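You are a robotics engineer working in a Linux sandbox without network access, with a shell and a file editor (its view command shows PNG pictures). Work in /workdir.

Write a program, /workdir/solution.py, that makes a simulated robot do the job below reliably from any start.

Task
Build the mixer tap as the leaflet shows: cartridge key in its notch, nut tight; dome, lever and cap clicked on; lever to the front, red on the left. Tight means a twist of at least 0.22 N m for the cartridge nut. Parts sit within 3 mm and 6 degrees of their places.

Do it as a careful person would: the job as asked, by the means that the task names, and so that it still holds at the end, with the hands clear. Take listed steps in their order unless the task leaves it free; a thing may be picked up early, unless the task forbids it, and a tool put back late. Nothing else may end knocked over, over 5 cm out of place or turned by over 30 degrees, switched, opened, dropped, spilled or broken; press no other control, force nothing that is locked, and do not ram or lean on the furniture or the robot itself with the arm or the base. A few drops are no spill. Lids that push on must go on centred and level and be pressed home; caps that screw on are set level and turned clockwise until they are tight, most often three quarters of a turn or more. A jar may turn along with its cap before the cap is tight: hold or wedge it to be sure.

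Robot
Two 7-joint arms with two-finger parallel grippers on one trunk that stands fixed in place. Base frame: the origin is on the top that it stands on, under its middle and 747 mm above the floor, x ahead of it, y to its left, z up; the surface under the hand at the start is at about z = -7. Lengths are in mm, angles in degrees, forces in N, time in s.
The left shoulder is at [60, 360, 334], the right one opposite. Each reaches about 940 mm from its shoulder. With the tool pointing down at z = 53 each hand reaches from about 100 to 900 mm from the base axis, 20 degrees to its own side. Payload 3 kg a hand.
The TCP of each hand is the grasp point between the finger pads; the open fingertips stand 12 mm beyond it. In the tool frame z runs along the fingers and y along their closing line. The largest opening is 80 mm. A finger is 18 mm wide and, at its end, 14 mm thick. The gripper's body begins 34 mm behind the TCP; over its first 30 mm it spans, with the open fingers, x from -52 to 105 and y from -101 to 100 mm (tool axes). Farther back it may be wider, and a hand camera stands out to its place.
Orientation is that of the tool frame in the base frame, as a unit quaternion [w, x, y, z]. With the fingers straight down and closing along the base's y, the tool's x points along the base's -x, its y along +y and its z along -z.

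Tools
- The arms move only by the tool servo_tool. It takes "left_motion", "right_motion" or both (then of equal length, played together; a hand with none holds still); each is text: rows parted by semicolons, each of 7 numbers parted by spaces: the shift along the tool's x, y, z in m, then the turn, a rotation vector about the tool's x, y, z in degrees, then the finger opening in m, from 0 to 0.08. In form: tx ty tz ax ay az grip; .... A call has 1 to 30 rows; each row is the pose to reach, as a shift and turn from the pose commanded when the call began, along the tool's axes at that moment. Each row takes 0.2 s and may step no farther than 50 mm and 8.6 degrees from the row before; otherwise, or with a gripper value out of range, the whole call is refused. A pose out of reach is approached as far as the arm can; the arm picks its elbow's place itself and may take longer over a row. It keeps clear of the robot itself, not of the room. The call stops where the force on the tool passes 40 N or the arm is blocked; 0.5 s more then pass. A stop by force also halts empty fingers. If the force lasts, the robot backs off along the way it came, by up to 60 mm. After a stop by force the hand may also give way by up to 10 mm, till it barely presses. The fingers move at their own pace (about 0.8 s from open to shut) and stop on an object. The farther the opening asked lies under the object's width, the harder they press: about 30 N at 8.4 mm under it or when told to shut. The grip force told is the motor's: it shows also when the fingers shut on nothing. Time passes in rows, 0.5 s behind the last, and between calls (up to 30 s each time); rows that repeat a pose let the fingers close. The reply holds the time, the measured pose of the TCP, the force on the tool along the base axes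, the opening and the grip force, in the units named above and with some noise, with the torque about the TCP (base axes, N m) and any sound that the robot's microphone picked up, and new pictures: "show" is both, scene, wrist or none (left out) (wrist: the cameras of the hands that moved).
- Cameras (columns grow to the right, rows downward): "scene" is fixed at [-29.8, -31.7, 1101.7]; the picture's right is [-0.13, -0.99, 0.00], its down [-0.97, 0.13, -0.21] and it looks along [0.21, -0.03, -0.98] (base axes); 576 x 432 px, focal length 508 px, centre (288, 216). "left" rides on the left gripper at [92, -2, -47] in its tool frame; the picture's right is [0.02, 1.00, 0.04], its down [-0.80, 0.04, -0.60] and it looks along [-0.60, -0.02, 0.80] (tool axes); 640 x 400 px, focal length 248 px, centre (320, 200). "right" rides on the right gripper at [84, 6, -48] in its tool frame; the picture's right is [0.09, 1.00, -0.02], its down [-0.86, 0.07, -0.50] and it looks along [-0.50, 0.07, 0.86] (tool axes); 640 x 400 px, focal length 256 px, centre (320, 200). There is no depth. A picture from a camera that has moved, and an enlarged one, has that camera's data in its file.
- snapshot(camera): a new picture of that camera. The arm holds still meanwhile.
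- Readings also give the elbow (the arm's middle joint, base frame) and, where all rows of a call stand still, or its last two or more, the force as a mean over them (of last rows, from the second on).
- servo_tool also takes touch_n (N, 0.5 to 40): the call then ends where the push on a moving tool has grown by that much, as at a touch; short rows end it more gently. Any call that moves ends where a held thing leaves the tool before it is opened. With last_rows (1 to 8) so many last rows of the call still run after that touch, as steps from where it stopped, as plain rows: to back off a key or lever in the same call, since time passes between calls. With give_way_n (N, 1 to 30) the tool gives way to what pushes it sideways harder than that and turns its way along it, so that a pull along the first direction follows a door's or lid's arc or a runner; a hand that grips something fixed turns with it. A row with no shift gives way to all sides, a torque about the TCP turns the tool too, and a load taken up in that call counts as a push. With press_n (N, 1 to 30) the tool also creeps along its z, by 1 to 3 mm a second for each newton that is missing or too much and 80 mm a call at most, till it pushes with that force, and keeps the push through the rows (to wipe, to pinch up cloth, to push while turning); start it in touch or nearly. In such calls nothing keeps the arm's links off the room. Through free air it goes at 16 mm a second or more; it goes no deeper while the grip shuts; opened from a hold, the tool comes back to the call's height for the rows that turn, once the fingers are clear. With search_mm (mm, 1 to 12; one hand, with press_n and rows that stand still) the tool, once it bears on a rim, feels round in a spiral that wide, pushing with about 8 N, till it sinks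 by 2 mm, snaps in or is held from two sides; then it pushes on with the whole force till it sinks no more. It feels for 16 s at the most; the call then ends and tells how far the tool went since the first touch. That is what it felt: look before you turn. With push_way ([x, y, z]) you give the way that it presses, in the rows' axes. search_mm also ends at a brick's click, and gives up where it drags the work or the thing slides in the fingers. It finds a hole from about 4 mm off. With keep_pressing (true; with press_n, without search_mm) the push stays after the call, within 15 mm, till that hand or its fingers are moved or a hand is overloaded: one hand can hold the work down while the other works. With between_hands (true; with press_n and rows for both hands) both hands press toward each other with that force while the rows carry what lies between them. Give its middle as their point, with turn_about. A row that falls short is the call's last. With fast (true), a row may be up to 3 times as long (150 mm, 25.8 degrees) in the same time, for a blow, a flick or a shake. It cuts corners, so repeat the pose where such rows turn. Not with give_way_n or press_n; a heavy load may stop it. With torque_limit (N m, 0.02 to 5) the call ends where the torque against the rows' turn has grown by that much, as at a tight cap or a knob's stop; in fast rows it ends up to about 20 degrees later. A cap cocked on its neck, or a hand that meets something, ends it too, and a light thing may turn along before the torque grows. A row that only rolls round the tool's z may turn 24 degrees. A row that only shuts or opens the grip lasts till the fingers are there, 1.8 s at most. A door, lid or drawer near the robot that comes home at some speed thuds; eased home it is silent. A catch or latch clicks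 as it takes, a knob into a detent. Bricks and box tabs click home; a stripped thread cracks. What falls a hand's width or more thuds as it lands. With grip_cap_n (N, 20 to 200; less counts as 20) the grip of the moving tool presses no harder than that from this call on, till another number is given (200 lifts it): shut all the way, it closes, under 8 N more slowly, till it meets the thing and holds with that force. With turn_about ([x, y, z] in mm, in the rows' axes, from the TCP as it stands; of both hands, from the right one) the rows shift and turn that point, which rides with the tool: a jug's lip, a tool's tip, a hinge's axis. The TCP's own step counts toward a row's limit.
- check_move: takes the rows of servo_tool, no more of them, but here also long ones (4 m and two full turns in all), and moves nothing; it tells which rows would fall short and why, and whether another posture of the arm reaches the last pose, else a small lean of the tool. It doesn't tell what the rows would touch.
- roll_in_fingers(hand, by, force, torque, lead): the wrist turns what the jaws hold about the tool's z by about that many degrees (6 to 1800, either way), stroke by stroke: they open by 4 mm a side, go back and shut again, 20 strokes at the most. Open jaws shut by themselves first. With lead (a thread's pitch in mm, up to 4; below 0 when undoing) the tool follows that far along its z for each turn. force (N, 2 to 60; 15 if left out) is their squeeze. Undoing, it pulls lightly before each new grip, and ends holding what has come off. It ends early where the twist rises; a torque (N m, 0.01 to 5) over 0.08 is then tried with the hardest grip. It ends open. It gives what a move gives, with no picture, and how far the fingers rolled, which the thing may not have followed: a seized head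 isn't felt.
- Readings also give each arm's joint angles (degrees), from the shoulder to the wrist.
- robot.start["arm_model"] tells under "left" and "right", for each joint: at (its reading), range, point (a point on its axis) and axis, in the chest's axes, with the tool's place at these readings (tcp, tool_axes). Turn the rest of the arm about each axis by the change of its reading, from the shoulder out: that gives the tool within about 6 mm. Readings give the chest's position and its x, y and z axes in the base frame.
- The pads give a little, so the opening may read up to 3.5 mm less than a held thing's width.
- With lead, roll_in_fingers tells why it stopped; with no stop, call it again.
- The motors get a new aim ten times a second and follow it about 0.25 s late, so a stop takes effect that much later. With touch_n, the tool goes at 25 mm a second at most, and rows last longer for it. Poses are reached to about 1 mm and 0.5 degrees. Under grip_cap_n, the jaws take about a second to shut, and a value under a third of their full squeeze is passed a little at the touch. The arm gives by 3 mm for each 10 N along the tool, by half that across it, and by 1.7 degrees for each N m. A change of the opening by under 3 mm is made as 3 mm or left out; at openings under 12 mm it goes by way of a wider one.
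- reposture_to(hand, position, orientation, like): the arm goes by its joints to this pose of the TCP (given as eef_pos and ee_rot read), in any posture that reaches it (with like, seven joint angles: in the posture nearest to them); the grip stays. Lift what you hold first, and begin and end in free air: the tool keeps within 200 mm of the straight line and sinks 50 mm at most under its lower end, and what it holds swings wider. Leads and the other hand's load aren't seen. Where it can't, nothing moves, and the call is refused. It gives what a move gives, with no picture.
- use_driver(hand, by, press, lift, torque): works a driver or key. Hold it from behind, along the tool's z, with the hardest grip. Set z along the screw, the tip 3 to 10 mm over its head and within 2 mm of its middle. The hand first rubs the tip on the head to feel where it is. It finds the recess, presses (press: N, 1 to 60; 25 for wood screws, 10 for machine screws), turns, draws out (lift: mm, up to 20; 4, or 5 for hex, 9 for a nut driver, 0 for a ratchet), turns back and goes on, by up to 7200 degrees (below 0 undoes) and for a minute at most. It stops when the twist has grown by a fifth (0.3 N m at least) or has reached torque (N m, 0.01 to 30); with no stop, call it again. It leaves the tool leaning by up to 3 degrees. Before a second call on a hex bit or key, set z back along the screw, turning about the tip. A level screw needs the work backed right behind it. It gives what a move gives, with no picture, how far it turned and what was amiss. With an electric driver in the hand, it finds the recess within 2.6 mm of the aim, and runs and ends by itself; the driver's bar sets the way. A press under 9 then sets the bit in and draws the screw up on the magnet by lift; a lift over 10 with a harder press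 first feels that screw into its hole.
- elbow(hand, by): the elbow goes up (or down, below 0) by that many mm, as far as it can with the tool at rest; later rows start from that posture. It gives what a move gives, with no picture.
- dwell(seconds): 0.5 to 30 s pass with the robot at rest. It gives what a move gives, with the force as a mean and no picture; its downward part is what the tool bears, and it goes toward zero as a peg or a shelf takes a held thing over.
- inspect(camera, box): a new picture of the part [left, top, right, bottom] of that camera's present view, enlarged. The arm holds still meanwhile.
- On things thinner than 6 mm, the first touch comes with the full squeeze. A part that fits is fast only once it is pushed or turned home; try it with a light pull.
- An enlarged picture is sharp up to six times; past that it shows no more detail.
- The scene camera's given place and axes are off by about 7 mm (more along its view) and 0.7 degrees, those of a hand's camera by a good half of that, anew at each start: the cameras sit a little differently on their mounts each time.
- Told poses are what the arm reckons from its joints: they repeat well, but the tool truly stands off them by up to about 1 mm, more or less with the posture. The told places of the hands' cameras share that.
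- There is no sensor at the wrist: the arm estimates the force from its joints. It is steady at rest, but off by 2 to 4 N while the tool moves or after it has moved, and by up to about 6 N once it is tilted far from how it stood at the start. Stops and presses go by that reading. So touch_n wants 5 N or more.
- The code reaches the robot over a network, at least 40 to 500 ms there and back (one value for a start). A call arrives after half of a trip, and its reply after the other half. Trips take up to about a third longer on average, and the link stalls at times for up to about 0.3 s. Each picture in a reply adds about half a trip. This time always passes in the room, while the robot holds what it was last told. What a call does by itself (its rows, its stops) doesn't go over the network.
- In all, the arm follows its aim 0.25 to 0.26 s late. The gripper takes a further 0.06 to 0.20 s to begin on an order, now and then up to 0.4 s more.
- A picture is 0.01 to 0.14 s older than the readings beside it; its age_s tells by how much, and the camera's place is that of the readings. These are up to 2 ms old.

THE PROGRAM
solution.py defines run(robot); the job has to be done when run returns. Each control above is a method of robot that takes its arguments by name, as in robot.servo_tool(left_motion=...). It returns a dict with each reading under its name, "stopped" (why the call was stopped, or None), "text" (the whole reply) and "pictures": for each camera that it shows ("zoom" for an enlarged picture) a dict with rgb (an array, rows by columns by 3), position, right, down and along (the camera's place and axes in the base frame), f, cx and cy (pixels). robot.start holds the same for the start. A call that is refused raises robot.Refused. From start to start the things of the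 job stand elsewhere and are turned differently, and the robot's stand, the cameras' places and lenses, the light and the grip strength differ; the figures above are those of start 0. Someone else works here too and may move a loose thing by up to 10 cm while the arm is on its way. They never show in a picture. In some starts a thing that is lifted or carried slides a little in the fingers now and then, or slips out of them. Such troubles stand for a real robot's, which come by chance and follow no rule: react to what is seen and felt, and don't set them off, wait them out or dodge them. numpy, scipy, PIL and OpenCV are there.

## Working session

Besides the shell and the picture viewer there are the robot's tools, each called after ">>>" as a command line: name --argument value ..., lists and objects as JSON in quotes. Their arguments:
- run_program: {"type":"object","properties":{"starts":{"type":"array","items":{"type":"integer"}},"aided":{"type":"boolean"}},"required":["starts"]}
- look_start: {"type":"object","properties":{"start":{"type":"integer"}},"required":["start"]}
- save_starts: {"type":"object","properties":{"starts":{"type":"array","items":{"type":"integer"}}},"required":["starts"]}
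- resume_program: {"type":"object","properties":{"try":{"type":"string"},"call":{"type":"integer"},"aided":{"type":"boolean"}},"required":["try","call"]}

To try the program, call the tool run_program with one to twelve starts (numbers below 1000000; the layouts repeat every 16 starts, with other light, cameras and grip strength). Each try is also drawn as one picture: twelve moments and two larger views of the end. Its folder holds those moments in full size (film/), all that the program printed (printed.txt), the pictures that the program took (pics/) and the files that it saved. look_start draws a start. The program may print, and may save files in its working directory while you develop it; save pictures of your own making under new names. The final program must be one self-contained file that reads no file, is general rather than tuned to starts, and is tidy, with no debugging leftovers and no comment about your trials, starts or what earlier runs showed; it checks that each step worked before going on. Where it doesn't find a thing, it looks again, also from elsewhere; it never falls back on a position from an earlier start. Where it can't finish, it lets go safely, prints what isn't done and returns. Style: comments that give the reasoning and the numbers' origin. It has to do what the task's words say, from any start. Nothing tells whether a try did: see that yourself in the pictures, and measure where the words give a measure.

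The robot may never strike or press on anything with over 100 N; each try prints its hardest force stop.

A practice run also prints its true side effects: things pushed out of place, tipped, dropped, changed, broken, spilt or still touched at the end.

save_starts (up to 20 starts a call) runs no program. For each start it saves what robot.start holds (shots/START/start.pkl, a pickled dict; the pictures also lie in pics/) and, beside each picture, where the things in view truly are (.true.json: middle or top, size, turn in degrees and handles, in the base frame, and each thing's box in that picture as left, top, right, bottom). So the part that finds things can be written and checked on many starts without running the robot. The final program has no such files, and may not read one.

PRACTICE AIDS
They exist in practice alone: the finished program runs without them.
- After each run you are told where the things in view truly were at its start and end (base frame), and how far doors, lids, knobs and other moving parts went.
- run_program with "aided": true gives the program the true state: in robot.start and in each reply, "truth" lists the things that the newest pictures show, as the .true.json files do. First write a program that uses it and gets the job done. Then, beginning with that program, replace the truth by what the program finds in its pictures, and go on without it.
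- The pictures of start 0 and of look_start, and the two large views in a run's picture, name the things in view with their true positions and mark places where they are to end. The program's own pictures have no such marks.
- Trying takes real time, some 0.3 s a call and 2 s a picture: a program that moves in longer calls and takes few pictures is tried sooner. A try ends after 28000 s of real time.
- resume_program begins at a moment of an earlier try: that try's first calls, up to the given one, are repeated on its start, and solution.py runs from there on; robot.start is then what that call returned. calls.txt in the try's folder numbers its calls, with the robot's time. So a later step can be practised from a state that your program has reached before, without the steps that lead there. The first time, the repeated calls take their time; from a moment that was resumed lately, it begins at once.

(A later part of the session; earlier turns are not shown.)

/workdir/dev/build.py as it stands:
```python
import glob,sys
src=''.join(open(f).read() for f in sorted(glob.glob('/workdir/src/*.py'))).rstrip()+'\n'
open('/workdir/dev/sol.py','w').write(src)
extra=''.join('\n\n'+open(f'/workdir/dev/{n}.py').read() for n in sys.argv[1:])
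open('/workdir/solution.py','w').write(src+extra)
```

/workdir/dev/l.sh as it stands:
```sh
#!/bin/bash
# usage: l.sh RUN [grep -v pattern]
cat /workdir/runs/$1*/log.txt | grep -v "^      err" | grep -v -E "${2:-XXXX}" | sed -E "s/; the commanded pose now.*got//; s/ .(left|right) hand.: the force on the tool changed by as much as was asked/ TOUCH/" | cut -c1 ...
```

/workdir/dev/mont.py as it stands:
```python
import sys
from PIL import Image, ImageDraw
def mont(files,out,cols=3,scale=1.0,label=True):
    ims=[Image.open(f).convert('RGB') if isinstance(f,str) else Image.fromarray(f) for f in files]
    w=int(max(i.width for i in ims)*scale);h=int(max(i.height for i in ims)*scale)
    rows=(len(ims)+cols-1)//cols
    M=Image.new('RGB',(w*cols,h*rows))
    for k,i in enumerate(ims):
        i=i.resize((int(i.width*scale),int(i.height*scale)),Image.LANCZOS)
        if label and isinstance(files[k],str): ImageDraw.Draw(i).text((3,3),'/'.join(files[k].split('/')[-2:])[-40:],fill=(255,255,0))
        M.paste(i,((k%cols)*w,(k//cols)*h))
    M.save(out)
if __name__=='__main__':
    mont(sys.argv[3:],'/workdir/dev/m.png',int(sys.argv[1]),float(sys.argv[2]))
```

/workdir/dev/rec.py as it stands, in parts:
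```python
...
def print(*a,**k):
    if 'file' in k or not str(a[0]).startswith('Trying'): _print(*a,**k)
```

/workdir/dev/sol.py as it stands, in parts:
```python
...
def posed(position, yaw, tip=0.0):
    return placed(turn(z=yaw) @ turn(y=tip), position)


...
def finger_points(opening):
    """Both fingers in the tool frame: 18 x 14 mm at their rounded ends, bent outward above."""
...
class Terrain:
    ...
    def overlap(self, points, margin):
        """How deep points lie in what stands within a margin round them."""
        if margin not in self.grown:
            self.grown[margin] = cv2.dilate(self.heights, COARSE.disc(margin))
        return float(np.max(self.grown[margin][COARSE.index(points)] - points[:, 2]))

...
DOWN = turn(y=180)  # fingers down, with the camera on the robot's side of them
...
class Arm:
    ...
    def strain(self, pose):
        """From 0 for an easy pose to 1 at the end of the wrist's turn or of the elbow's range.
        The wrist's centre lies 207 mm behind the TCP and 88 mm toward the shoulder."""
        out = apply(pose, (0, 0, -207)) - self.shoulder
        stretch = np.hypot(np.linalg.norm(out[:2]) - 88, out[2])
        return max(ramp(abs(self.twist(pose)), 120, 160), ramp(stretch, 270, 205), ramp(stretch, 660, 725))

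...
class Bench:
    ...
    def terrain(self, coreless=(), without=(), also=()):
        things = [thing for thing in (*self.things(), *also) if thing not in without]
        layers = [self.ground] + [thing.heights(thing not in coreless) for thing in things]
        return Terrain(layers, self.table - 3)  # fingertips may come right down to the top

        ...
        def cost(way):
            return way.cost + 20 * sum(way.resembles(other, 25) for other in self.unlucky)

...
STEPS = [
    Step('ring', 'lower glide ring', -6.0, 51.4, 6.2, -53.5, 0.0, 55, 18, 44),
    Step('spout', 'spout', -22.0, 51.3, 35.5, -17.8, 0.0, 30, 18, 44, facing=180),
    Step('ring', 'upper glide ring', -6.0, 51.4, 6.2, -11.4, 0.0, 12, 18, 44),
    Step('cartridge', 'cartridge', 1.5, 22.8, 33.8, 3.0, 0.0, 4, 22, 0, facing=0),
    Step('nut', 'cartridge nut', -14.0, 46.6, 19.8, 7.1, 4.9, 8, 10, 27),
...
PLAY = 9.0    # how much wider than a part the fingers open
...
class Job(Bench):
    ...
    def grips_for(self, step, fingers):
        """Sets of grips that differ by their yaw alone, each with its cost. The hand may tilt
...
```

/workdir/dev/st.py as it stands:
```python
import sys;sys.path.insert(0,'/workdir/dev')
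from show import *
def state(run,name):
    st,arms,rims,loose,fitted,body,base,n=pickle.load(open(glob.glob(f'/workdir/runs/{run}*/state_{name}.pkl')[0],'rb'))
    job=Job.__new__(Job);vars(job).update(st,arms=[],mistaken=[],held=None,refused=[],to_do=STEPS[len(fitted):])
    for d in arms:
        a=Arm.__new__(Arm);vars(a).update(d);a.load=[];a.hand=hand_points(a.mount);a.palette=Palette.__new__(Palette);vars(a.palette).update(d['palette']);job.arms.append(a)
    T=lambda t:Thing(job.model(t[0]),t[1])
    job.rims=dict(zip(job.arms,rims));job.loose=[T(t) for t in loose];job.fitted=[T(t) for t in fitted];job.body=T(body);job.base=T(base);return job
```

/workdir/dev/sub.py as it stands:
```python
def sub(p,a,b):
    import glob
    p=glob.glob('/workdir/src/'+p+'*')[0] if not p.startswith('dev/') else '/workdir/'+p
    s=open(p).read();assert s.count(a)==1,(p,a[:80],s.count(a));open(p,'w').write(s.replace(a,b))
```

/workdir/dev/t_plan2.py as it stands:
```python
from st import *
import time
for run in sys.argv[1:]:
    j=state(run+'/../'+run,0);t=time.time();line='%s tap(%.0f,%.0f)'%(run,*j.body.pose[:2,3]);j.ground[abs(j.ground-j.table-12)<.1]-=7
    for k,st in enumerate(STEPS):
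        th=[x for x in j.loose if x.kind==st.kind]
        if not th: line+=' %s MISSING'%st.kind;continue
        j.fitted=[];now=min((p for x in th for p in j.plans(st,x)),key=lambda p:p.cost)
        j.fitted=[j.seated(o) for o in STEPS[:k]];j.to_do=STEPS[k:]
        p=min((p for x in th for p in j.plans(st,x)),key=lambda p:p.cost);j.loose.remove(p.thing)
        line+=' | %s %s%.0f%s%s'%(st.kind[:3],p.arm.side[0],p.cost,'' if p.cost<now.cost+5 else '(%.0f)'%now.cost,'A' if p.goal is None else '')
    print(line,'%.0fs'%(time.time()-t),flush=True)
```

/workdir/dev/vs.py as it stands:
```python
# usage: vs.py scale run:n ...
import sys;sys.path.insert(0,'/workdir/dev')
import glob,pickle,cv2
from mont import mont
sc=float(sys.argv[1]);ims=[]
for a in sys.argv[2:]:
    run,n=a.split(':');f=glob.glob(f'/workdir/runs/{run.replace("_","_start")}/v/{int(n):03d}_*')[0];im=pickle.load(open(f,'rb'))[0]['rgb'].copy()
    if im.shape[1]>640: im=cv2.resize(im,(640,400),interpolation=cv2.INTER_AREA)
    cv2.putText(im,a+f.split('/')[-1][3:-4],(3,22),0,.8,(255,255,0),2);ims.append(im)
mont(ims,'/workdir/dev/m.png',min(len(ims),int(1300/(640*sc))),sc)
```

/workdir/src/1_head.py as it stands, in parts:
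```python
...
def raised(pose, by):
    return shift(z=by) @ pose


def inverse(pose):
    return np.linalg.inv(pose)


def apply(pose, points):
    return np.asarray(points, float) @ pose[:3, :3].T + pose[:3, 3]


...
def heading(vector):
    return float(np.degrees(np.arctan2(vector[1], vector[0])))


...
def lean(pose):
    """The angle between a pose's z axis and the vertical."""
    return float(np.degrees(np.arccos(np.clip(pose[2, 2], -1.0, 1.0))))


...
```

```bash
cd /workdir && ls runs/032_start2*/v | head -70 | tr '\n' ' '; python3 dev/vs.py 1 032_2:8; cat dev/show.py | head -40
```

```text
001_left_calibrate.pkl 002_left_calibrate.pkl 003_left_calibrate.pkl 004_right_calibrate.pkl 005_right_calibrate.pkl 006_right_calibrate.pkl 007_left_overviews.pkl 008_right_overviews.pkl 009_left_measure_tap.pkl 010_left_measure_tap.pkl 011_left_measure_tap.pkl 012_right_measure_tap.pkl 013_right_measure_tap.pkl 014_right_measure_tap.pkl 015_right_approach.pkl 016_right_check_hold.pkl 017_right_check_hold.pkl 018_right_gauge.pkl 019_left_approach.pkl 020_left_check_hold.pkl 021_left_check_hold.pkl 022_left_gauge.pkl 023_right_approach.pkl 024_right_check_hold.pkl 025_right_check_hold.pkl 026_right_gauge.pkl 027_right_approach.pkl 028_right_check_hold.pkl 029_right_approach.pkl 030_right_check_hold.pkl 031_right_check_hold.pkl 032_right_gauge.pkl 033_left_approach.pkl 034_left_check_hold.pkl 035_left_check_hold.pkl 036_left_gauge.pkl 037_left_gauge.pkl 038_left_approach.pkl 039_left_check_hold.pkl 040_left_check_hold.pkl 041_left_gauge.pkl 042_left_approach.pkl 043_left_check_hold.pkl 044_left_check_hold.pkl 045_left_gauge.pkl 046_left_gauge.pkl 047_left_approach.pkl 048_left_check_hold.pkl 049_left_check_hold.pkl 050_left_gauge.pkl 051_left_gauge.pkl 052_left_overviews.pkl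 053_right_overviews.pkl 054_left_overviews.pkl 055_right_overviews.pkl 056_left_overviews.pkl 057_right_overviews.pkl 058_left_overviews.pkl 059_right_overviews.pkl 060_left_overviews.pkl 061_right_overviews.pkl 062_left_overviews.pkl 063_right_overviews.pkl 064_left_overviews.pkl 065_right_overviews.pkl import sys,os;sys.path.insert(0,"/workdir/dev")
from sol import *;from data import *;from mont import mont
np.set_printoptions(suppress=True,precision=2,linewidth=200)
def crop(v,point,radius,fits=(),size=300,text=''):
    c=v.project(np.array(point,float));h=radius/v.pixel_size(np.array(point,float));k=size/2/h
    A=np.array([[k,0,size/2-k*c[0]],[0,k,size/2-k*c[1]]]);im=np.clip(cv2.warpAffine(getattr(v,'raw',v.image),A,(size,size),flags=cv2.INTER_CUBIC),0,255).astype(np.uint8)
    for (m,p),col in zip(fits,[(255,0,255),(0,255,255),(255,255,0)]):
        for u in v.project(m.edges(v,p)[0]): cv2.circle(im,tuple(np.round((A@np.r_[u,1])*4).astype(int).tolist()),3,col,-1,cv2.LINE_AA,2)
    cv2.putText(im,text,(3,14),0,.45,(255,255,0));return im
def load(run,n):
    d,p=pickle.load(open(glob.glob(f'/workdir/runs/{run}*/v/{n:03d}_*')[0],'rb'));v=View(**d,palette=None);v.raw=d['rgb']
    if p: v.palette=Palette.__new__(Palette);vars(v.palette).update(p)
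    elif v.size[0]>1000: v.palette=Palette(v)
    return v
```

View /workdir/dev/m.png

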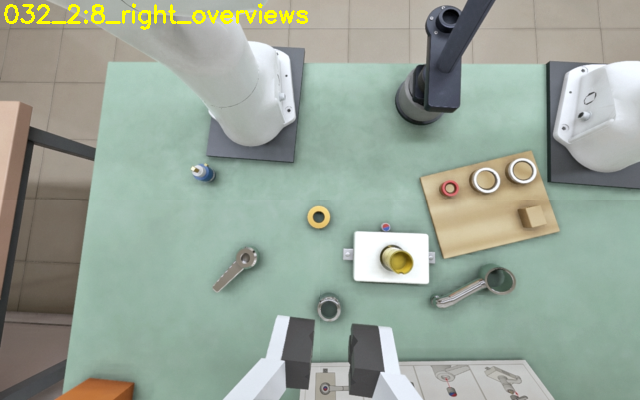

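```bash
cd /workdir && cat > dev/t_cap2.py <<'E'
from st import *
j=state('032_start2/../032_start2',0);j.ground[abs(j.ground-j.table-12)<.1]-=7
st=STEPS[-1];th=[x for x in j.loose if x.kind=='cap'][0]
print(th.pose[:3,3],j.base.pose[:3,3],heading(j.base.pose[:3,0]),j.body.pose[:3,3],j.scale,j.table,(inverse(j.base.pose)@th.pose)[:3,3])
fingers=finger_points(j.scale*st.width+PLAY);T=j.terrain([thing:=th])
back=heading(j.base.pose[:3,0])
th.pose=posed(th.pose[:3,3],back)
for arm in j.arms:
  for toll,grips in j.grips_for(st,fingers):
    for yaw in (0,180):
        p=th.pose@grips[yaw]
        f,h=apply(p,fingers),apply(p,arm.hand)
        of,oh=T.overlap(f,0),T.overlap(h,0)
        s=max(arm.strain(raised(p,z)) for z in (0,55,110))
        if oh<12: print(arm.side,toll,yaw,'lean %.0f'%lean(p@DOWN),'fing %.1f hand %.1f strain %.2f'%(of,oh,s),(inverse(j.base.pose)@p)[:3,3].round(1))
E
dev/py dev/t_cap2.py
```

```text
[280.61 -59.83   4.82] [334.94 -49.96  22.03] 2.8335826340786334 [334.94 -49.97  84.48] 0.9563513980786581 -7.61697183941979 [-54.75  -7.17 -17.21]
left 35 0 lean 30 fing 20.1 hand -8.6 strain 0.06 [-54.8  -7.2 -10.5]
left 59 0 lean 30 fing 20.1 hand -8.6 strain 0.06 [-55.8  -7.2 -10.5]
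left 59 0 lean 30 fing -8.3 hand -8.6 strain 0.09 [-62.7  -7.2 -10.5]
left 25 0 lean 20 fing 21.8 hand -27.8 strain 0.00 [-54.8  -7.2 -10.7]
left 49 0 lean 20 fing 21.8 hand -27.8 strain 0.00 [-54.1  -7.2 -10.7]
left 49 0 lean 20 fing -8.3 hand -29.3 strain 0.00 [-61.6  -7.2 -10.7]
left 15 180 lean 10 fing 23.8 hand 8.8 strain 0.00 [-54.8  -7.2 -11.4]
left 39 180 lean 10 fing 14.3 hand 8.8 strain 0.00 [-57.1  -7.2 -11.4]
left 0 180 lean 0 fing 25.4 hand 2.1 strain 0.00 [-54.8  -7.2 -12.4]
left 24 180 lean 0 fing -8.3 hand 2.1 strain 0.00 [-58.8  -7.2 -12.4]
left 24 180 lean 0 fing 25.4 hand -1.6 strain 0.00 [-50.8  -7.2 -12.4]
left 15 180 lean 10 fing 23.0 hand -4.2 strain 0.00 [-54.8  -7.2 -11.4]
left 39 180 lean 10 fing -8.3 hand -2.0 strain 0.00 [-60.3  -7.2 -11.4]
left 39 180 lean 10 fing 23.6 hand -8.4 strain 0.00 [-52.4  -7.2 -11.4]
left 25 180 lean 20 fing 21.8 hand -13.6 strain 0.00 [-54.8  -7.2 -10.7]
left 49 180 lean 20 fing -8.3 hand -12.2 strain 0.00 [-61.6  -7.2 -10.7]
left 49 180 lean 20 fing 21.8 hand -13.6 strain 0.00 [-54.1  -7.2 -10.7]
left 35 180 lean 30 fing 20.1 hand -24.5 strain 0.00 [-54.8  -7.2 -10.5]
left 59 180 lean 30 fing -8.3 hand -24.5 strain 0.00 [-62.7  -7.2 -10.5]
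left 59 180 lean 30 fing 20.1 hand -24.5 strain 0.00 [-55.8  -7.2 -10.5]
left 45 180 lean 40 fing 20.9 hand -21.5 strain 0.00 [-54.8  -7.2 -10.7]
left 69 180 lean 40 fing -8.3 hand -21.5 strain 0.00 [-63.6  -7.2 -10.7]
left 69 180 lean 40 fing 18.6 hand -21.5 strain 0.00 [-57.5  -7.2 -10.7]
left 55 180 lean 50 fing 22.5 hand -9.4 strain 0.00 [-54.8  -7.2 -11.1]
left 79 180 lean 50 fing -8.3 hand -9.4 strain 0.00 [-64.2  -7.2 -11.1]
left 79 180 lean 50 fing 17.1 hand -9.4 strain 0.00 [-59.1  -7.2 -11.1]
right 35 0 lean 30 fing 20.1 hand -4.0 strain 0.59 [-54.8  -7.2 -10.5]
right 59 0 lean 30 fing 20.1 hand -4.0 strain 0.59 [-55.8  -7.2 -10.5]
right 59 0 lean 30 fing -8.3 hand -4.0 strain 0.64 [-62.7  -7.2 -10.5]
right 25 0 lean 20 fing 21.8 hand -23.4 strain 0.38 [-54.8  -7.2 -10.7]
right 49 0 lean 20 fing 21.8 hand -23.4 strain 0.38 [-54.1  -7.2 -10.7]
right 49 0 lean 20 fing -8.3 hand -23.4 strain 0.43 [-61.6  -7.2 -10.7]
right 15 180 lean 10 fing 23.8 hand 11.8 strain 0.00 [-54.8  -7.2 -11.4]
right 39 180 lean 10 fing 14.3 hand 11.8 strain 0.00 [-57.1  -7.2 -11.4]
right 0 180 lean 0 fing 25.4 hand 6.8 strain 0.00 [-54.8  -7.2 -12.4]
right 24 180 lean 0 fing -8.3 hand 11.6 strain 0.00 [-58.8  -7.2 -12.4]
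right 24 180 lean 0 fing 25.4 hand 6.8 strain 0.00 [-50.8  -7.2 -12.4]
right 15 180 lean 10 fing 23.0 hand 6.3 strain 0.11 [-54.8  -7.2 -11.4]
right 39 180 lean 10 fing -8.3 hand 8.1 strain 0.15 [-60.3  -7.2 -11.4]
right 39 180 lean 10 fing 23.6 hand 5.8 strain 0.09 [-52.4  -7.2 -11.4]
right 25 180 lean 20 fing 21.8 hand -3.7 strain 0.38 [-54.8  -7.2 -10.7]
right 49 180 lean 20 fing -8.3 hand -2.1 strain 0.43 [-61.6  -7.2 -10.7]
right 49 180 lean 20 fing 21.8 hand -3.7 strain 0.38 [-54.1  -7.2 -10.7]
right 35 180 lean 30 fing 20.1 hand -14.2 strain 0.59 [-54.8  -7.2 -10.5]
right 59 180 lean 30 fing -8.3 hand -14.3 strain 0.64 [-62.7  -7.2 -10.5]
right 59 180 lean 30 fing 20.1 hand -14.2 strain 0.59 [-55.8  -7.2 -10.5]
right 45 180 lean 40 fing 20.9 hand -21.5 strain 0.69 [-54.8  -7.2 -10.7]
right 69 180 lean 40 fing -8.3 hand -21.5 strain 0.73 [-63.6  -7.2 -10.7]
right 69 180 lean 40 fing 18.6 hand -21.5 strain 0.71 [-57.5  -7.2 -10.7]
right 55 180 lean 50 fing 22.5 hand -9.4 strain 0.68 [-54.8  -7.2 -11.1]
right 79 180 lean 50 fing -8.3 hand -9.4 strain 0.72 [-64.2  -7.2 -11.1]
right 79 180 lean 50 fing 17.1 hand -9.4 strain 0.70 [-59.1  -7.2 -11.1]
```

```bash
cd /workdir && cat > /tmp/e.py <<'E'
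from sub import sub
sub('7','''    def grips_for(self, step, fingers):
        """Sets of grips that differ by their yaw alone, each with its cost. The hand may tilt
        about the closing line, and beside an obstacle it may use just one half of its pads."""
        # The pads' grooves hold the spout's hub against its overhang best at these angles.
        yaws = range(0, 360, 180 if step.out else 45 if step.kind == 'spout' else 15)
''','''    def grips_for(self, step, thing, fingers):
        """Sets of grips that differ by their yaw alone, each with its cost. The hand may tilt
        about the closing line, and beside an obstacle it may use just one half of its pads."""
        if step.out:
            yaws = (0, 180)
        elif step.kind == 'spout':  # at these the pads' grooves hold it against its overhang
            yaws = range(0, 360, 45)
        else:  # among these are the ones at which the fingers pass close along the tap's base
            yaws = np.arange(0, 360, 15) + heading((inverse(thing.pose) @ self.base.pose)[:3, 0])
''')
sub('7','self.grips_for(step, fingers)','self.grips_for(step, thing, fingers)')
E
dev/py /tmp/e.py && python3 dev/build.py && dev/py dev/t_plan2.py 032_start{0,2,10,15}
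```

```text
032_start0 tap(283,-182) | rin r31 | spo l22 | rin r33 | car r52 | nut l89(57) | sto r47 | dom l19 | lev r121A | cap linf(82)A 15s
032_start2 tap(335,-50) | rin r6 | spo r10 | rin r7 | car l97 | nut l19 | sto r4 | dom r3 | lev l25 | cap linf(131)A 18s
032_start10 tap(295,102) | rin r14 | spo r12 | rin l33 | car r41(4) | nut l20 | sto r4 | dom r3 | lev r116A | cap l69(55) 13s
032_start15 tap(246,78) | rin r7 | spo r16 | rin r18 | car r10 | nut l24 | sto r4 | dom linf(106)A | lev r43(25) | cap l24 14s
```

```bash
cd /workdir && python3 dev/build.py rec guard && cat dev/guard.py
```

```text
_run=run
def run(robot):
    import traceback
    try: _run(robot)
    except Exception as e:
        open('crash.txt','w').write(traceback.format_exc());print('CRASH',repr(e)[:200],traceback.extract_tb(e.__traceback__)[-1].lineno)
```

>>> run_program --starts '[0,2,10,15,8,9,11,12]'

```text
start 0: the program ran to its end; ended at 1248 s after 581 calls; force stops 0; side effects: none; picture: runs/034_start0/film.png
truly, at the start (base frame, mm): glide ring middle [143.0, 162.0, 14.0], turned 75.0 degrees; swivel spout middle [254.0, -89.0, 15.0], turned 94.0 degrees; glide ring middle [133.0, 87.0, 14.0], turned 57.0 degrees; mixer cartridge middle [397.0, -410.0, 23.0], turned 81.0 degrees; heat stop ring middle [122.0, 15.0, 15.0], turned 27.0 degrees; cartridge nut middle [88.0, -243.0, 1.0], turned 18.0 degrees; dome cover middle [400.0, -118.0, 6.0], turned -6.0 degrees; mixer lever middle [229.0, -579.0, 9.0], turned -13.0 degrees; red and blue index cap middle [223.0, -201.0, -1.0], turned 89.0 degrees; leaflet middle [543.0, -262.0, 125.0], turned -90.0 degrees; tap grease carton middle [610.0, 271.0, 12.0], turned -104.0 degrees; pipe clips carton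 middle [583.0, -650.0, 26.0], turned -92.0 degrees
truly, at the end (base frame, mm): glide ring middle [283.0, -183.0, 70.0], turned -168.0 degrees; swivel spout middle [233.0, -179.0, 62.0], turned -94.0 degrees; glide ring middle [283.0, -182.0, 31.0], turned 64.0 degrees; mixer cartridge middle [285.0, -182.0, 84.0], turned -89.0 degrees; heat stop ring middle [283.0, -182.0, 94.0], turned 49.0 degrees; cartridge nut middle [283.0, -182.0, 82.0], turned -135.0 degrees; dome cover middle [283.0, -182.0, 87.0], turned -147.0 degrees; mixer lever middle [252.0, -181.0, 117.0], turned -92.0 degrees; red and blue index cap middle [283.0, -182.0, 128.0], turned -91.0 degrees
The tap is built.

start 2: the program ran to its end; ended at 304 s after 231 calls; force stops 0; side effects: none; picture: runs/034_start2/film.png
truly, at the start (base frame, mm): glide ring middle [144.0, 197.0, 12.0], turned 117.0 degrees; swivel spout middle [380.0, 102.0, 14.0], turned 28.0 degrees; glide ring middle [168.0, 128.0, 12.0], turned 119.0 degrees; mixer cartridge middle [198.0, -442.0, 22.0], turned 63.0 degrees; heat stop ring middle [190.0, 58.0, 13.0], turned 44.0 degrees; cartridge nut middle [269.0, -197.0, 0.0], turned -160.0 degrees; dome cover middle [443.0, -161.0, 5.0], turned 159.0 degrees; mixer lever middle [387.0, -352.0, 8.0], turned 52.0 degrees; red and blue index cap middle [278.0, -61.0, -2.0], turned 20.0 degrees; leaflet middle [624.0, 17.0, 124.0], turned -83.0 degrees; tap grease carton middle [661.0, 508.0, 11.0], turned -129.0 degrees
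truly, at the end (base frame, mm): glide ring middle [144.0, 197.0, 12.0], turned 117.0 degrees; swivel spout middle [380.0, 102.0, 14.0], turned 28.0 degrees; glide ring middle [335.0, -50.0, 30.0], turned 92.0 degrees; mixer cartridge middle [198.0, -442.0, 22.0], turned 63.0 degrees; heat stop ring middle [190.0, 58.0, 13.0], turned 44.0 degrees; cartridge nut middle [269.0, -197.0, 0.0], turned -160.0 degrees; dome cover middle [443.0, -161.0, 5.0], turned 159.0 degrees; mixer lever middle [387.0, -352.0, 8.0], turned 52.0 degrees; red and blue index cap middle [369.0, 279.0, -2.0], turned -90.0 degrees; tap parts board middle [213.0, 141.0, 7.0], turned -71.0 degrees; leaflet middle [624.0, 17.0, 124.0], turned -83.0 degrees
Giving up: the left hand was held up (out of reach)
Not done: spout, upper glide ring, cartridge, cartridge nut, heat stop ring, dome, lever, red and blue cap

start 10: the program ran to its end; ended at 1181 s after 644 calls; force stops 0; side effects: none; picture: runs/034_start10/film.png
truly, at the start (base frame, mm): glide ring middle [331.0, 437.0, 18.0], turned 73.0 degrees; swivel spout middle [77.0, 145.0, 19.0], turned 45.0 degrees; glide ring middle [308.0, 371.0, 18.0], turned -115.0 degrees; mixer cartridge middle [197.0, 166.0, 28.0], turned -101.0 degrees; heat stop ring middle [285.0, 307.0, 19.0], turned -110.0 degrees; cartridge nut middle [50.0, -201.0, 5.0], turned 20.0 degrees; dome cover middle [283.0, -70.0, 10.0], turned -133.0 degrees; mixer lever middle [209.0, 38.0, 13.0], turned -5.0 degrees; red and blue index cap middle [111.0, -52.0, 3.0], turned -18.0 degrees; leaflet middle [552.0, 122.0, 129.0], turned -112.0 degrees; tap parts board middle [348.0, 357.0, 13.0], turned -110.0 degrees; tap grease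 carton middle [728.0, 489.0, 15.0], turned -135.0 degrees
truly, at the end (base frame, mm): swivel spout middle [243.0, 116.0, 70.0], turned -105.0 degrees; dome cover middle [295.0, 102.0, 97.0], turned -116.0 degrees; mixer lever middle [264.0, 110.0, 129.0], turned -106.0 degrees; red and blue index cap middle [296.0, 102.0, 141.0], turned -105.0 degrees; envelopes carton middle [364.0, -961.0, 52.0], turned -100.0 degrees
The tap is built.

start 15: the program ran to its end; ended at 1178 s after 676 calls; force stops 0; side effects: none; picture: runs/034_start15/film.png
truly, at the start (base frame, mm): glide ring middle [226.0, 396.0, 19.0], turned -83.0 degrees; swivel spout middle [12.0, 168.0, 20.0], turned -95.0 degrees; glide ring middle [240.0, 322.0, 19.0], turned 93.0 degrees; mixer cartridge middle [243.0, -86.0, 29.0], turned -166.0 degrees; heat stop ring middle [253.0, 255.0, 20.0], turned -155.0 degrees; cartridge nut middle [49.0, -140.0, 6.0], turned 115.0 degrees; dome cover middle [106.0, 11.0, 11.0], turned 63.0 degrees; mixer lever middle [335.0, 146.0, 13.0], turned 154.0 degrees; red and blue index cap middle [177.0, -198.0, 3.0], turned -65.0 degrees; leaflet middle [536.0, 149.0, 129.0], turned -75.0 degrees; tap grease carton middle [507.0, 704.0, 17.0], turned -73.0 degrees; tap parts board middle [283.0, 333.0, 14.0], turned -79.0 degrees
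truly, at the end (base frame, mm): glide ring middle [246.0, 78.0, 78.0], turned -89.0 degrees; swivel spout middle [194.0, 68.0, 69.0], turned -80.0 degrees; glide ring middle [246.0, 78.0, 37.0], turned 88.0 degrees; mixer cartridge middle [247.0, 79.0, 93.0], turned -79.0 degrees; heat stop ring middle [246.0, 78.0, 103.0], turned -158.0 degrees; dome cover middle [246.0, 78.0, 96.0], turned 93.0 degrees; mixer lever middle [214.0, 73.0, 127.0], turned -80.0 degrees; red and blue index cap middle [246.0, 78.0, 138.0], turned -79.0 degrees
The tap is built.

start 8: the program ran to its end; ended at 398 s after 202 calls; force stops 0; side effects: tap board was pushed out of place; picture: runs/034_start8/film.png
truly, at the start (base frame, mm): glide ring middle [277.0, 305.0, 11.0], turned -110.0 degrees; swivel spout middle [415.0, 115.0, 13.0], turned 163.0 degrees; glide ring middle [265.0, 234.0, 11.0], turned 87.0 degrees; mixer cartridge middle [351.0, -321.0, 21.0], turned 169.0 degrees; heat stop ring middle [252.0, 166.0, 12.0], turned -78.0 degrees; cartridge nut middle [309.0, -192.0, -1.0], turned 68.0 degrees; dome cover middle [164.0, -43.0, 4.0], turned -72.0 degrees; mixer lever middle [174.0, 42.0, 6.0], turned -83.0 degrees; red and blue index cap middle [365.0, -264.0, -4.0], turned -53.0 degrees; leaflet middle [602.0, 80.0, 123.0], turned -79.0 degrees; tap grease carton middle [623.0, 437.0, 11.0], turned -86.0 degrees; tap parts board middle [313.0, 226.0, 6.0], turned -100.0 degrees; pipe clips carton middle [663.0, -443.0, 25.0], turned -107.0 degrees
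truly, at the end (base frame, mm): glide ring middle [260.0, 198.0, 0.0], turned -119.0 degrees; glide ring middle [330.0, -39.0, 30.0], turned 66.0 degrees; mixer cartridge middle [351.0, -321.0, 21.0], turned 169.0 degrees; heat stop ring middle [220.0, 101.0, -6.0], turned -151.0 degrees; cartridge nut middle [309.0, -192.0, -1.0], turned 68.0 degrees; dome cover middle [164.0, -43.0, 4.0], turned -72.0 degrees; mixer lever middle [174.0, 42.0, 6.0], turned -83.0 degrees; red and blue index cap middle [365.0, -264.0, -4.0], turned -53.0 degrees
Giving up: the spout is not in sight
Not done: spout, upper glide ring, cartridge, cartridge nut, heat stop ring, dome, lever, red and blue cap

start 9: the program ran to its end; ended at 806 s after 388 calls; force stops 0; side effects: none; picture: runs/034_start9/film.png
truly, at the start (base frame, mm): glide ring middle [311.0, 337.0, 17.0], turned -74.0 degrees; swivel spout middle [405.0, 185.0, 24.0], turned -34.0 degrees; glide ring middle [311.0, 271.0, 17.0], turned -110.0 degrees; mixer cartridge middle [235.0, 119.0, 28.0], turned 119.0 degrees; heat stop ring middle [311.0, 208.0, 18.0], turned -77.0 degrees; cartridge nut middle [339.0, -212.0, 5.0], turned 29.0 degrees; dome cover middle [150.0, 51.0, 10.0], turned 44.0 degrees; mixer lever middle [256.0, -197.0, 13.0], turned -167.0 degrees; red and blue index cap middle [157.0, -239.0, 3.0], turned 32.0 degrees; leaflet middle [602.0, -3.0, 129.0], turned -97.0 degrees; tap grease carton middle [697.0, 441.0, 15.0], turned -161.0 degrees; tap parts board middle [355.0, 271.0, 12.0], turned -90.0 degrees
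truly, at the end (base frame, mm): glide ring middle [323.0, 22.0, 77.0], turned -99.0 degrees; swivel spout middle [271.0, 28.0, 68.0], turned -97.0 degrees; glide ring middle [323.0, 22.0, 36.0], turned -117.0 degrees; mixer cartridge middle [325.0, 22.0, 92.0], turned -97.0 degrees; heat stop ring middle [323.0, 22.0, 102.0], turned -84.0 degrees; cartridge nut middle [323.0, 22.0, 89.0], turned -132.0 degrees; dome cover middle [323.0, 22.0, 94.0], turned 24.0 degrees; mixer lever middle [291.0, 26.0, 125.0], turned -98.0 degrees; red and blue index cap middle [323.0, 22.0, 137.0], turned -97.0 degrees
The tap is built.

start 11: the program ran to its end; ended at 972 s after 550 calls; force stops 0; side effects: none; picture: runs/034_start11/film.png
truly, at the start (base frame, mm): glide ring middle [284.0, 422.0, 15.0], turned -95.0 degrees; swivel spout middle [382.0, 299.0, 25.0], turned 163.0 degrees; glide ring middle [274.0, 352.0, 15.0], turned 83.0 degrees; mixer cartridge middle [264.0, -110.0, 25.0], turned 28.0 degrees; heat stop ring middle [266.0, 283.0, 16.0], turned -97.0 degrees; cartridge nut middle [20.0, -99.0, 3.0], turned 50.0 degrees; dome cover middle [428.0, 69.0, 7.0], turned -72.0 degrees; mixer lever middle [196.0, -216.0, 10.0], turned -43.0 degrees; red and blue index cap middle [212.0, 150.0, 0.0], turned -177.0 degrees; leaflet middle [583.0, 60.0, 126.0], turned -101.0 degrees; tap parts board middle [319.0, 346.0, 10.0], turned -97.0 degrees
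truly, at the end (base frame, mm): glide ring middle [306.0, 62.0, 75.0], turned -123.0 degrees; swivel spout middle [255.0, 73.0, 66.0], turned -102.0 degrees; mixer cartridge middle [308.0, 62.0, 90.0], turned -101.0 degrees; heat stop ring middle [307.0, 63.0, 100.0], turned -107.0 degrees; cartridge nut middle [307.0, 62.0, 87.0], turned 124.0 degrees; dome cover middle [307.0, 62.0, 93.0], turned -56.0 degrees; mixer lever middle [275.0, 69.0, 124.0], turned -101.0 degrees; red and blue index cap middle [307.0, 62.0, 136.0], turned -103.0 degrees
The tap is built.

start 12: the program ran to its end; ended at 890 s after 447 calls; force stops 1, the hardest at 47 N; side effects: none; picture: runs/034_start12/film.png
truly, at the start (base frame, mm): glide ring middle [115.0, 211.0, 16.0], turned -103.0 degrees; swivel spout middle [418.0, 136.0, 17.0], turned 33.0 degrees; glide ring middle [109.0, 140.0, 16.0], turned -85.0 degrees; mixer cartridge middle [286.0, -213.0, 25.0], turned -70.0 degrees; heat stop ring middle [99.0, 72.0, 17.0], turned -95.0 degrees; cartridge nut middle [442.0, -260.0, 4.0], turned -63.0 degrees; dome cover middle [132.0, -229.0, 8.0], turned -61.0 degrees; mixer lever middle [190.0, -55.0, 11.0], turned 84.0 degrees; red and blue index cap middle [263.0, -173.0, 1.0], turned 65.0 degrees; leaflet middle [610.0, 64.0, 128.0], turned -86.0 degrees; tap grease carton middle [592.0, 554.0, 15.0], turned -72.0 degrees; pipe clips carton middle [683.0, -500.0, 28.0], turned -29.0 degrees
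truly, at the end (base frame, mm): glide ring middle [322.0, 21.0, 73.0], turned -130.0 degrees; swivel spout middle [271.0, 18.0, 64.0], turned -86.0 degrees; glide ring middle [322.0, 21.0, 33.0], turned -112.0 degrees; mixer cartridge middle [323.0, 22.0, 87.0], turned -85.0 degrees; heat stop ring middle [322.0, 21.0, 97.0], turned -135.0 degrees; cartridge nut middle [322.0, 22.0, 84.0], turned -21.0 degrees; dome cover middle [322.0, 22.0, 89.0], turned -46.0 degrees; mixer lever middle [291.0, 20.0, 120.0], turned -87.0 degrees; red and blue index cap middle [322.0, 22.0, 130.0], turned -87.0 degrees
The tap is built.
```

```bash
cd /workdir; for s in 2 8; do echo == $s; W=170 dev/l.sh 034_start$s "^ #|   view|FIND|  err" | tail -32; done; grep -c TROUBLE runs/034*/log.txt
```

```text
== 2
TAP 0.957 [334.38 -50.1   84.51 334.5  -50.01  84.51 334.49 -49.48  84.51] [334.4 -50.0 84.5|y4.5 l0.0] back 2.8 0.68
TAP 0.957 [335.   -50.14  84.6  334.91 -50.1   84.6  335.07 -49.91  84.6 ] [335.0 -50.1 84.6|y3.3 l0.0] back 2.8 0.83
STATE 0 call 61
LOCATE ring v15 [170.0 128.0 14.4|y0.0 l0.0] -> [168.9 128.0 14.5|y0.0 l0.0] 0.97 True
PLAN right 0 [168.9 128.0 20.8|y47.8 l0.0] rel [0.0 0.0 6.3|y47.8 l0.0] 
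HOLD ring v16 [-0.2  0.2  0.3] [ 0.2 -0.4  0. ] 0.84 w 48.0
HOLD ring v17 [ 0.2  0.  -0. ] [-0.1  0.3 -0. ] 0.63 w 48.0
LOWER ring True [-0.1 -0.2 -4.9] H -3.1 
LOWER ring True [0.3 0.3 0.9] H -37.5 
GAUGE ring v18 [0.1 0.1 0.1] l0.5 y0.0 0.66
STATE r call 85
LOCATE cap v19 [280.7 -60.3 4.9|y177.7 l0.0] -> [272.2 -61.9 -7.1|y-173.6 l7.9] 0.51 True
TROUBLE no hand gets at the red and blue cap
LOCATE cap v22 [280.1 -60.1 4.9|y-157.5 l0.0] -> [277.7 -60.5 4.4|y-159.4 l0.4] 0.86 True
PLAN left 79 [270.9 -60.9 11.0|y2.8 l19.6] rel [6.5 -2.1 6.5|y162.2 l20.0] 
HOLD cap v23 [1.1 0.3 0.1] [ 0.1 -0.5 -0.1] 0.73 w 15.4
TROUBLE the left hand was held up (out of reach)
REFUSED table 4
SETDOWN cap [369.4 280.4 4.2|y90.1 l0.4]
TROUBLE the left hand was held up (out of reach)
STATE 1 call 159
TROUBLE the left hand was held up (out of reach)
TROUBLE the left hand was held up (out of reach)
TROUBLE the left hand was held up (out of reach)
TROUBLE the left hand was held up (out of reach)
TROUBLE the left hand was held up (out of reach)
TROUBLE the left hand was held up (out of reach)
TROUBLE the left hand was held up (out of reach)
TROUBLE the left hand was held up (out of reach)
== 8
TAP 0.969 [330.35 -39.32  84.1  330.05 -39.25  84.1  330.43 -39.69  84.1 ] [330.2 -39.4 84.1|y6.6 l0.0] back 6.8 0.71
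TAP 0.969 [329.99 -39.46  84.4  330.27 -39.44  84.4  330.   -39.63  84.4 ] [330.1 -39.5 84.4|y6.6 l0.0] back 6.8 0.82
STATE 0 call 61
LOCATE ring v15 [265.3 234.0 14.1|y0.0 l0.0] -> [265.0 234.5 14.2|y-0.0 l0.2] 0.97 True
PLAN right 0 [265.0 234.5 20.4|y36.8 l0.2] rel [0.0 0.0 6.2|y36.8 l0.0] 
HOLD ring v16 [ 0.3 -0.6  0.3] [-0.1 -0.3 -0. ] 0.86 w 48.8
HOLD ring v17 [-0.7  0.1  0.3] [ 0.5  4.7 -0.1] 0.79 w 48.4
HOLD ring v18 [-0.1 -0.   0.1] [ 0.  0. -0.] 0.76 w 48.4
LOWER ring True [ 0.1 -0.2 -4.6] H -2.7 
LOWER ring True [-0.   0.1  0.1] H -35.8 
GAUGE ring v19 [ 0.4 -0.1  0.4] l0.7 y0.0 0.84
STATE r call 87
STATE 1 call 87
LOCATE spout v20 [402.3 67.7 28.8|y72.8 l13.0] -> [402.3 67.7 28.8|y72.8 l13.0] 0.09 LOST
TROUBLE the spout is not where it was seen
TROUBLE the spout is not in sight
TROUBLE the spout is not in sight
TROUBLE the spout is not in sight
TROUBLE the spout is not in sight
TROUBLE the spout is not in sight
TROUBLE the spout is not in sight
TROUBLE the spout is not in sight
runs/034_start0/log.txt:3
runs/034_start10/log.txt:5
runs/034_start11/log.txt:2
runs/034_start12/log.txt:0
runs/034_start15/log.txt:4
runs/034_start2/log.txt:11
runs/034_start8/log.txt:8
runs/034_start9/log.txt:0
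```

View /workdir/runs/034_start8/film.png

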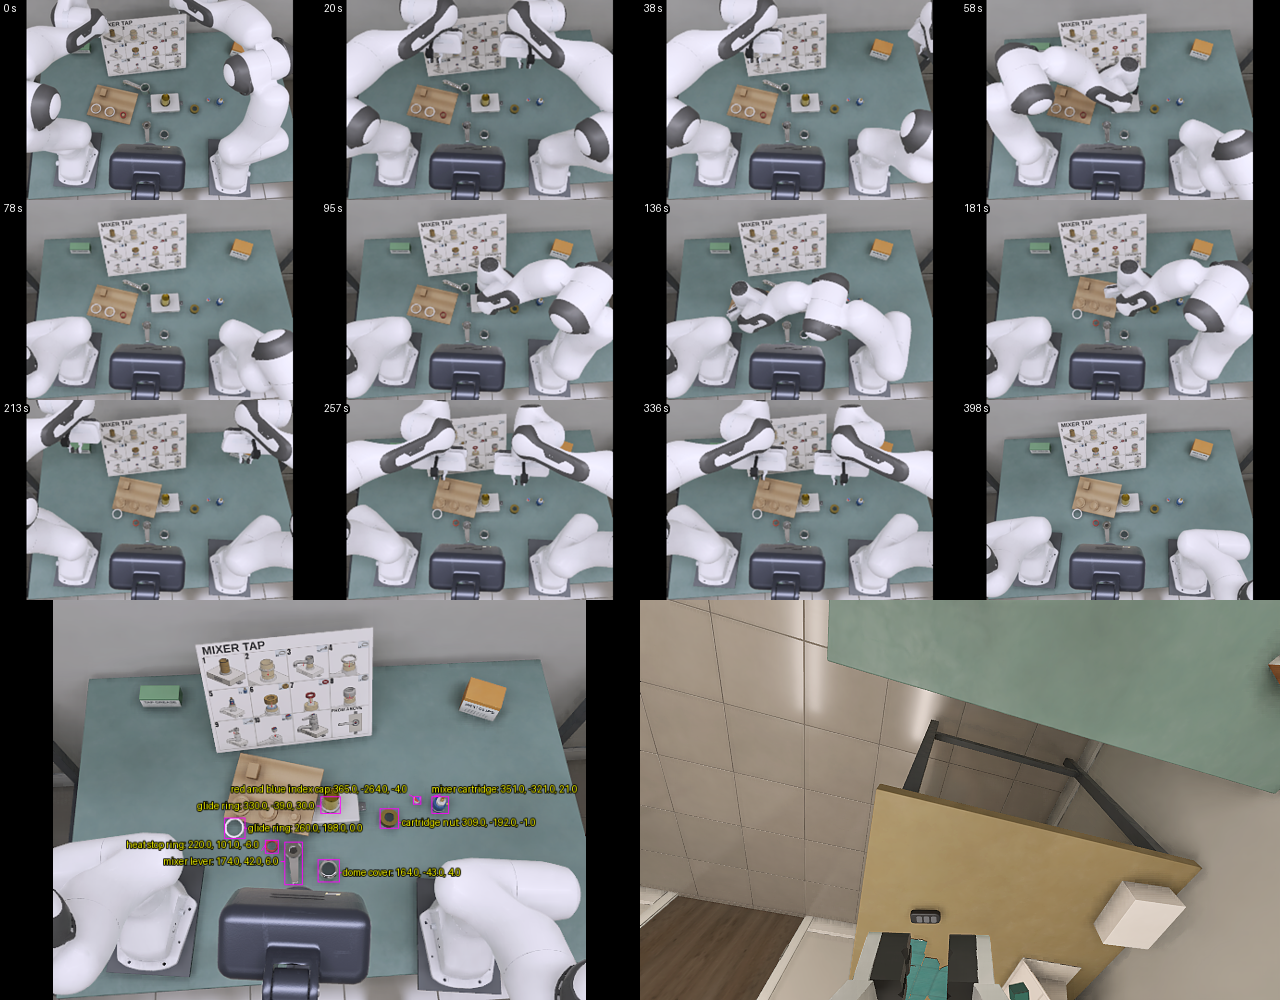

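```bash
cd /workdir && grep -v "  err" runs/034_start8/log.txt | sed -n '/^STATE 0/,/^LOWER/p' | cut -c1-190; python3 dev/vs.py 0.6 034_8:15 034_8:16 034_8:17 034_8:20
```

```text
STATE 0 call 61
 #62 check_move r 14   every row is in reach
 #63 check_move r 8   every row is in reach
 #64 s r 16  [265.3,234.2,88.4] w79.9 F[1,0,0] T[0.24,-0.05,0.08] q[79,34,-8,109,8,37,29] 
 #65 s r 2 {'touch_n': 10} [265.5,234.0,80.1] w79.9 F[1,0,0] T[0.08,0.15,0.22] q[79,35,-8,109,8,36,29] 
   view 15 approach
LOCATE ring v15 [265.3 234.0 14.1|y0.0 l0.0] -> [265.0 234.5 14.2|y-0.0 l0.2] 0.97 True
 #67 check_move r 9   every row is in reach
PLAN right 0 [265.0 234.5 20.4|y36.8 l0.2] rel [0.0 0.0 6.2|y36.8 l0.0] 
 #68 s r 3  [265.4,233.9,80.1] w59.0 F[1,0,0] T[0.09,0.12,0.19] q[79,35,-8,109,8,36,29] 
 #69 s r 10 {'touch_n': 8} [265.3,234.6,32.6] w59.0 F[0,-2,-1] T[0.2,-0.01,0.24] q[78,41,-7,108,8,32,29] 
 #70 s r 4 {'touch_n': 8} [265.2,234.0,20.4] w59.0 F[0,1,-2] T[0.15,0.01,0.24] q[78,42,-7,107,8,31,29] 
 #71 s r 3  [265.1,233.9,20.3] w48.8 F[0,1,-1] T[0.08,-0.02,0.21] q[78,42,-7,107,8,31,29] 
   view 16 check_hold
HOLD ring v16 [ 0.3 -0.6  0.3] [-0.1 -0.3 -0. ] 0.86 w 48.8
 #73 s r 6  [264.7,233.7,40.6] w48.8 F[-2,0,-2] T[0.03,-0.15,0.03] q[78,40,-7,108,8,33,29] 
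 #74 check_move r 8   every row is in reach
 #75 s r 18  [330.0,-39.8,114.5] w48.4 F[0,0,-2] T[-0.03,0.05,0.08] q[70,5,-20,153,4,23,34] 
   view 17 check_hold
HOLD ring v17 [-0.7  0.1  0.3] [ 0.5  4.7 -0.1] 0.79 w 48.4
 #77 s r 1 {'touch_n': 8} [329.5,-40.0,114.5] w48.4 F[1,0,-2] T[0.18,0.06,0.05] q[71,4,-21,155,-3,17,40] 
   view 18 check_hold
HOLD ring v18 [-0.1 -0.   0.1] [ 0.  0. -0.] 0.76 w 48.4
 #79 s r 3 {'touch_n': 8} [329.4,-39.4,104.5] w48.4 F[0,1,-1] T[-0.1,0.0,0.23] q[71,6,-20,155,-1,16,38] 
 #80 s r 11 {'touch_n': 10} [329.3,-40.0,88.5] w48.4 F[-1,-1,-1] T[0.2,-0.03,0.17] q[70,9,-18,155,2,13,36] 
LOWER ring True [ 0.1 -0.2 -4.6] H -2.7 
```

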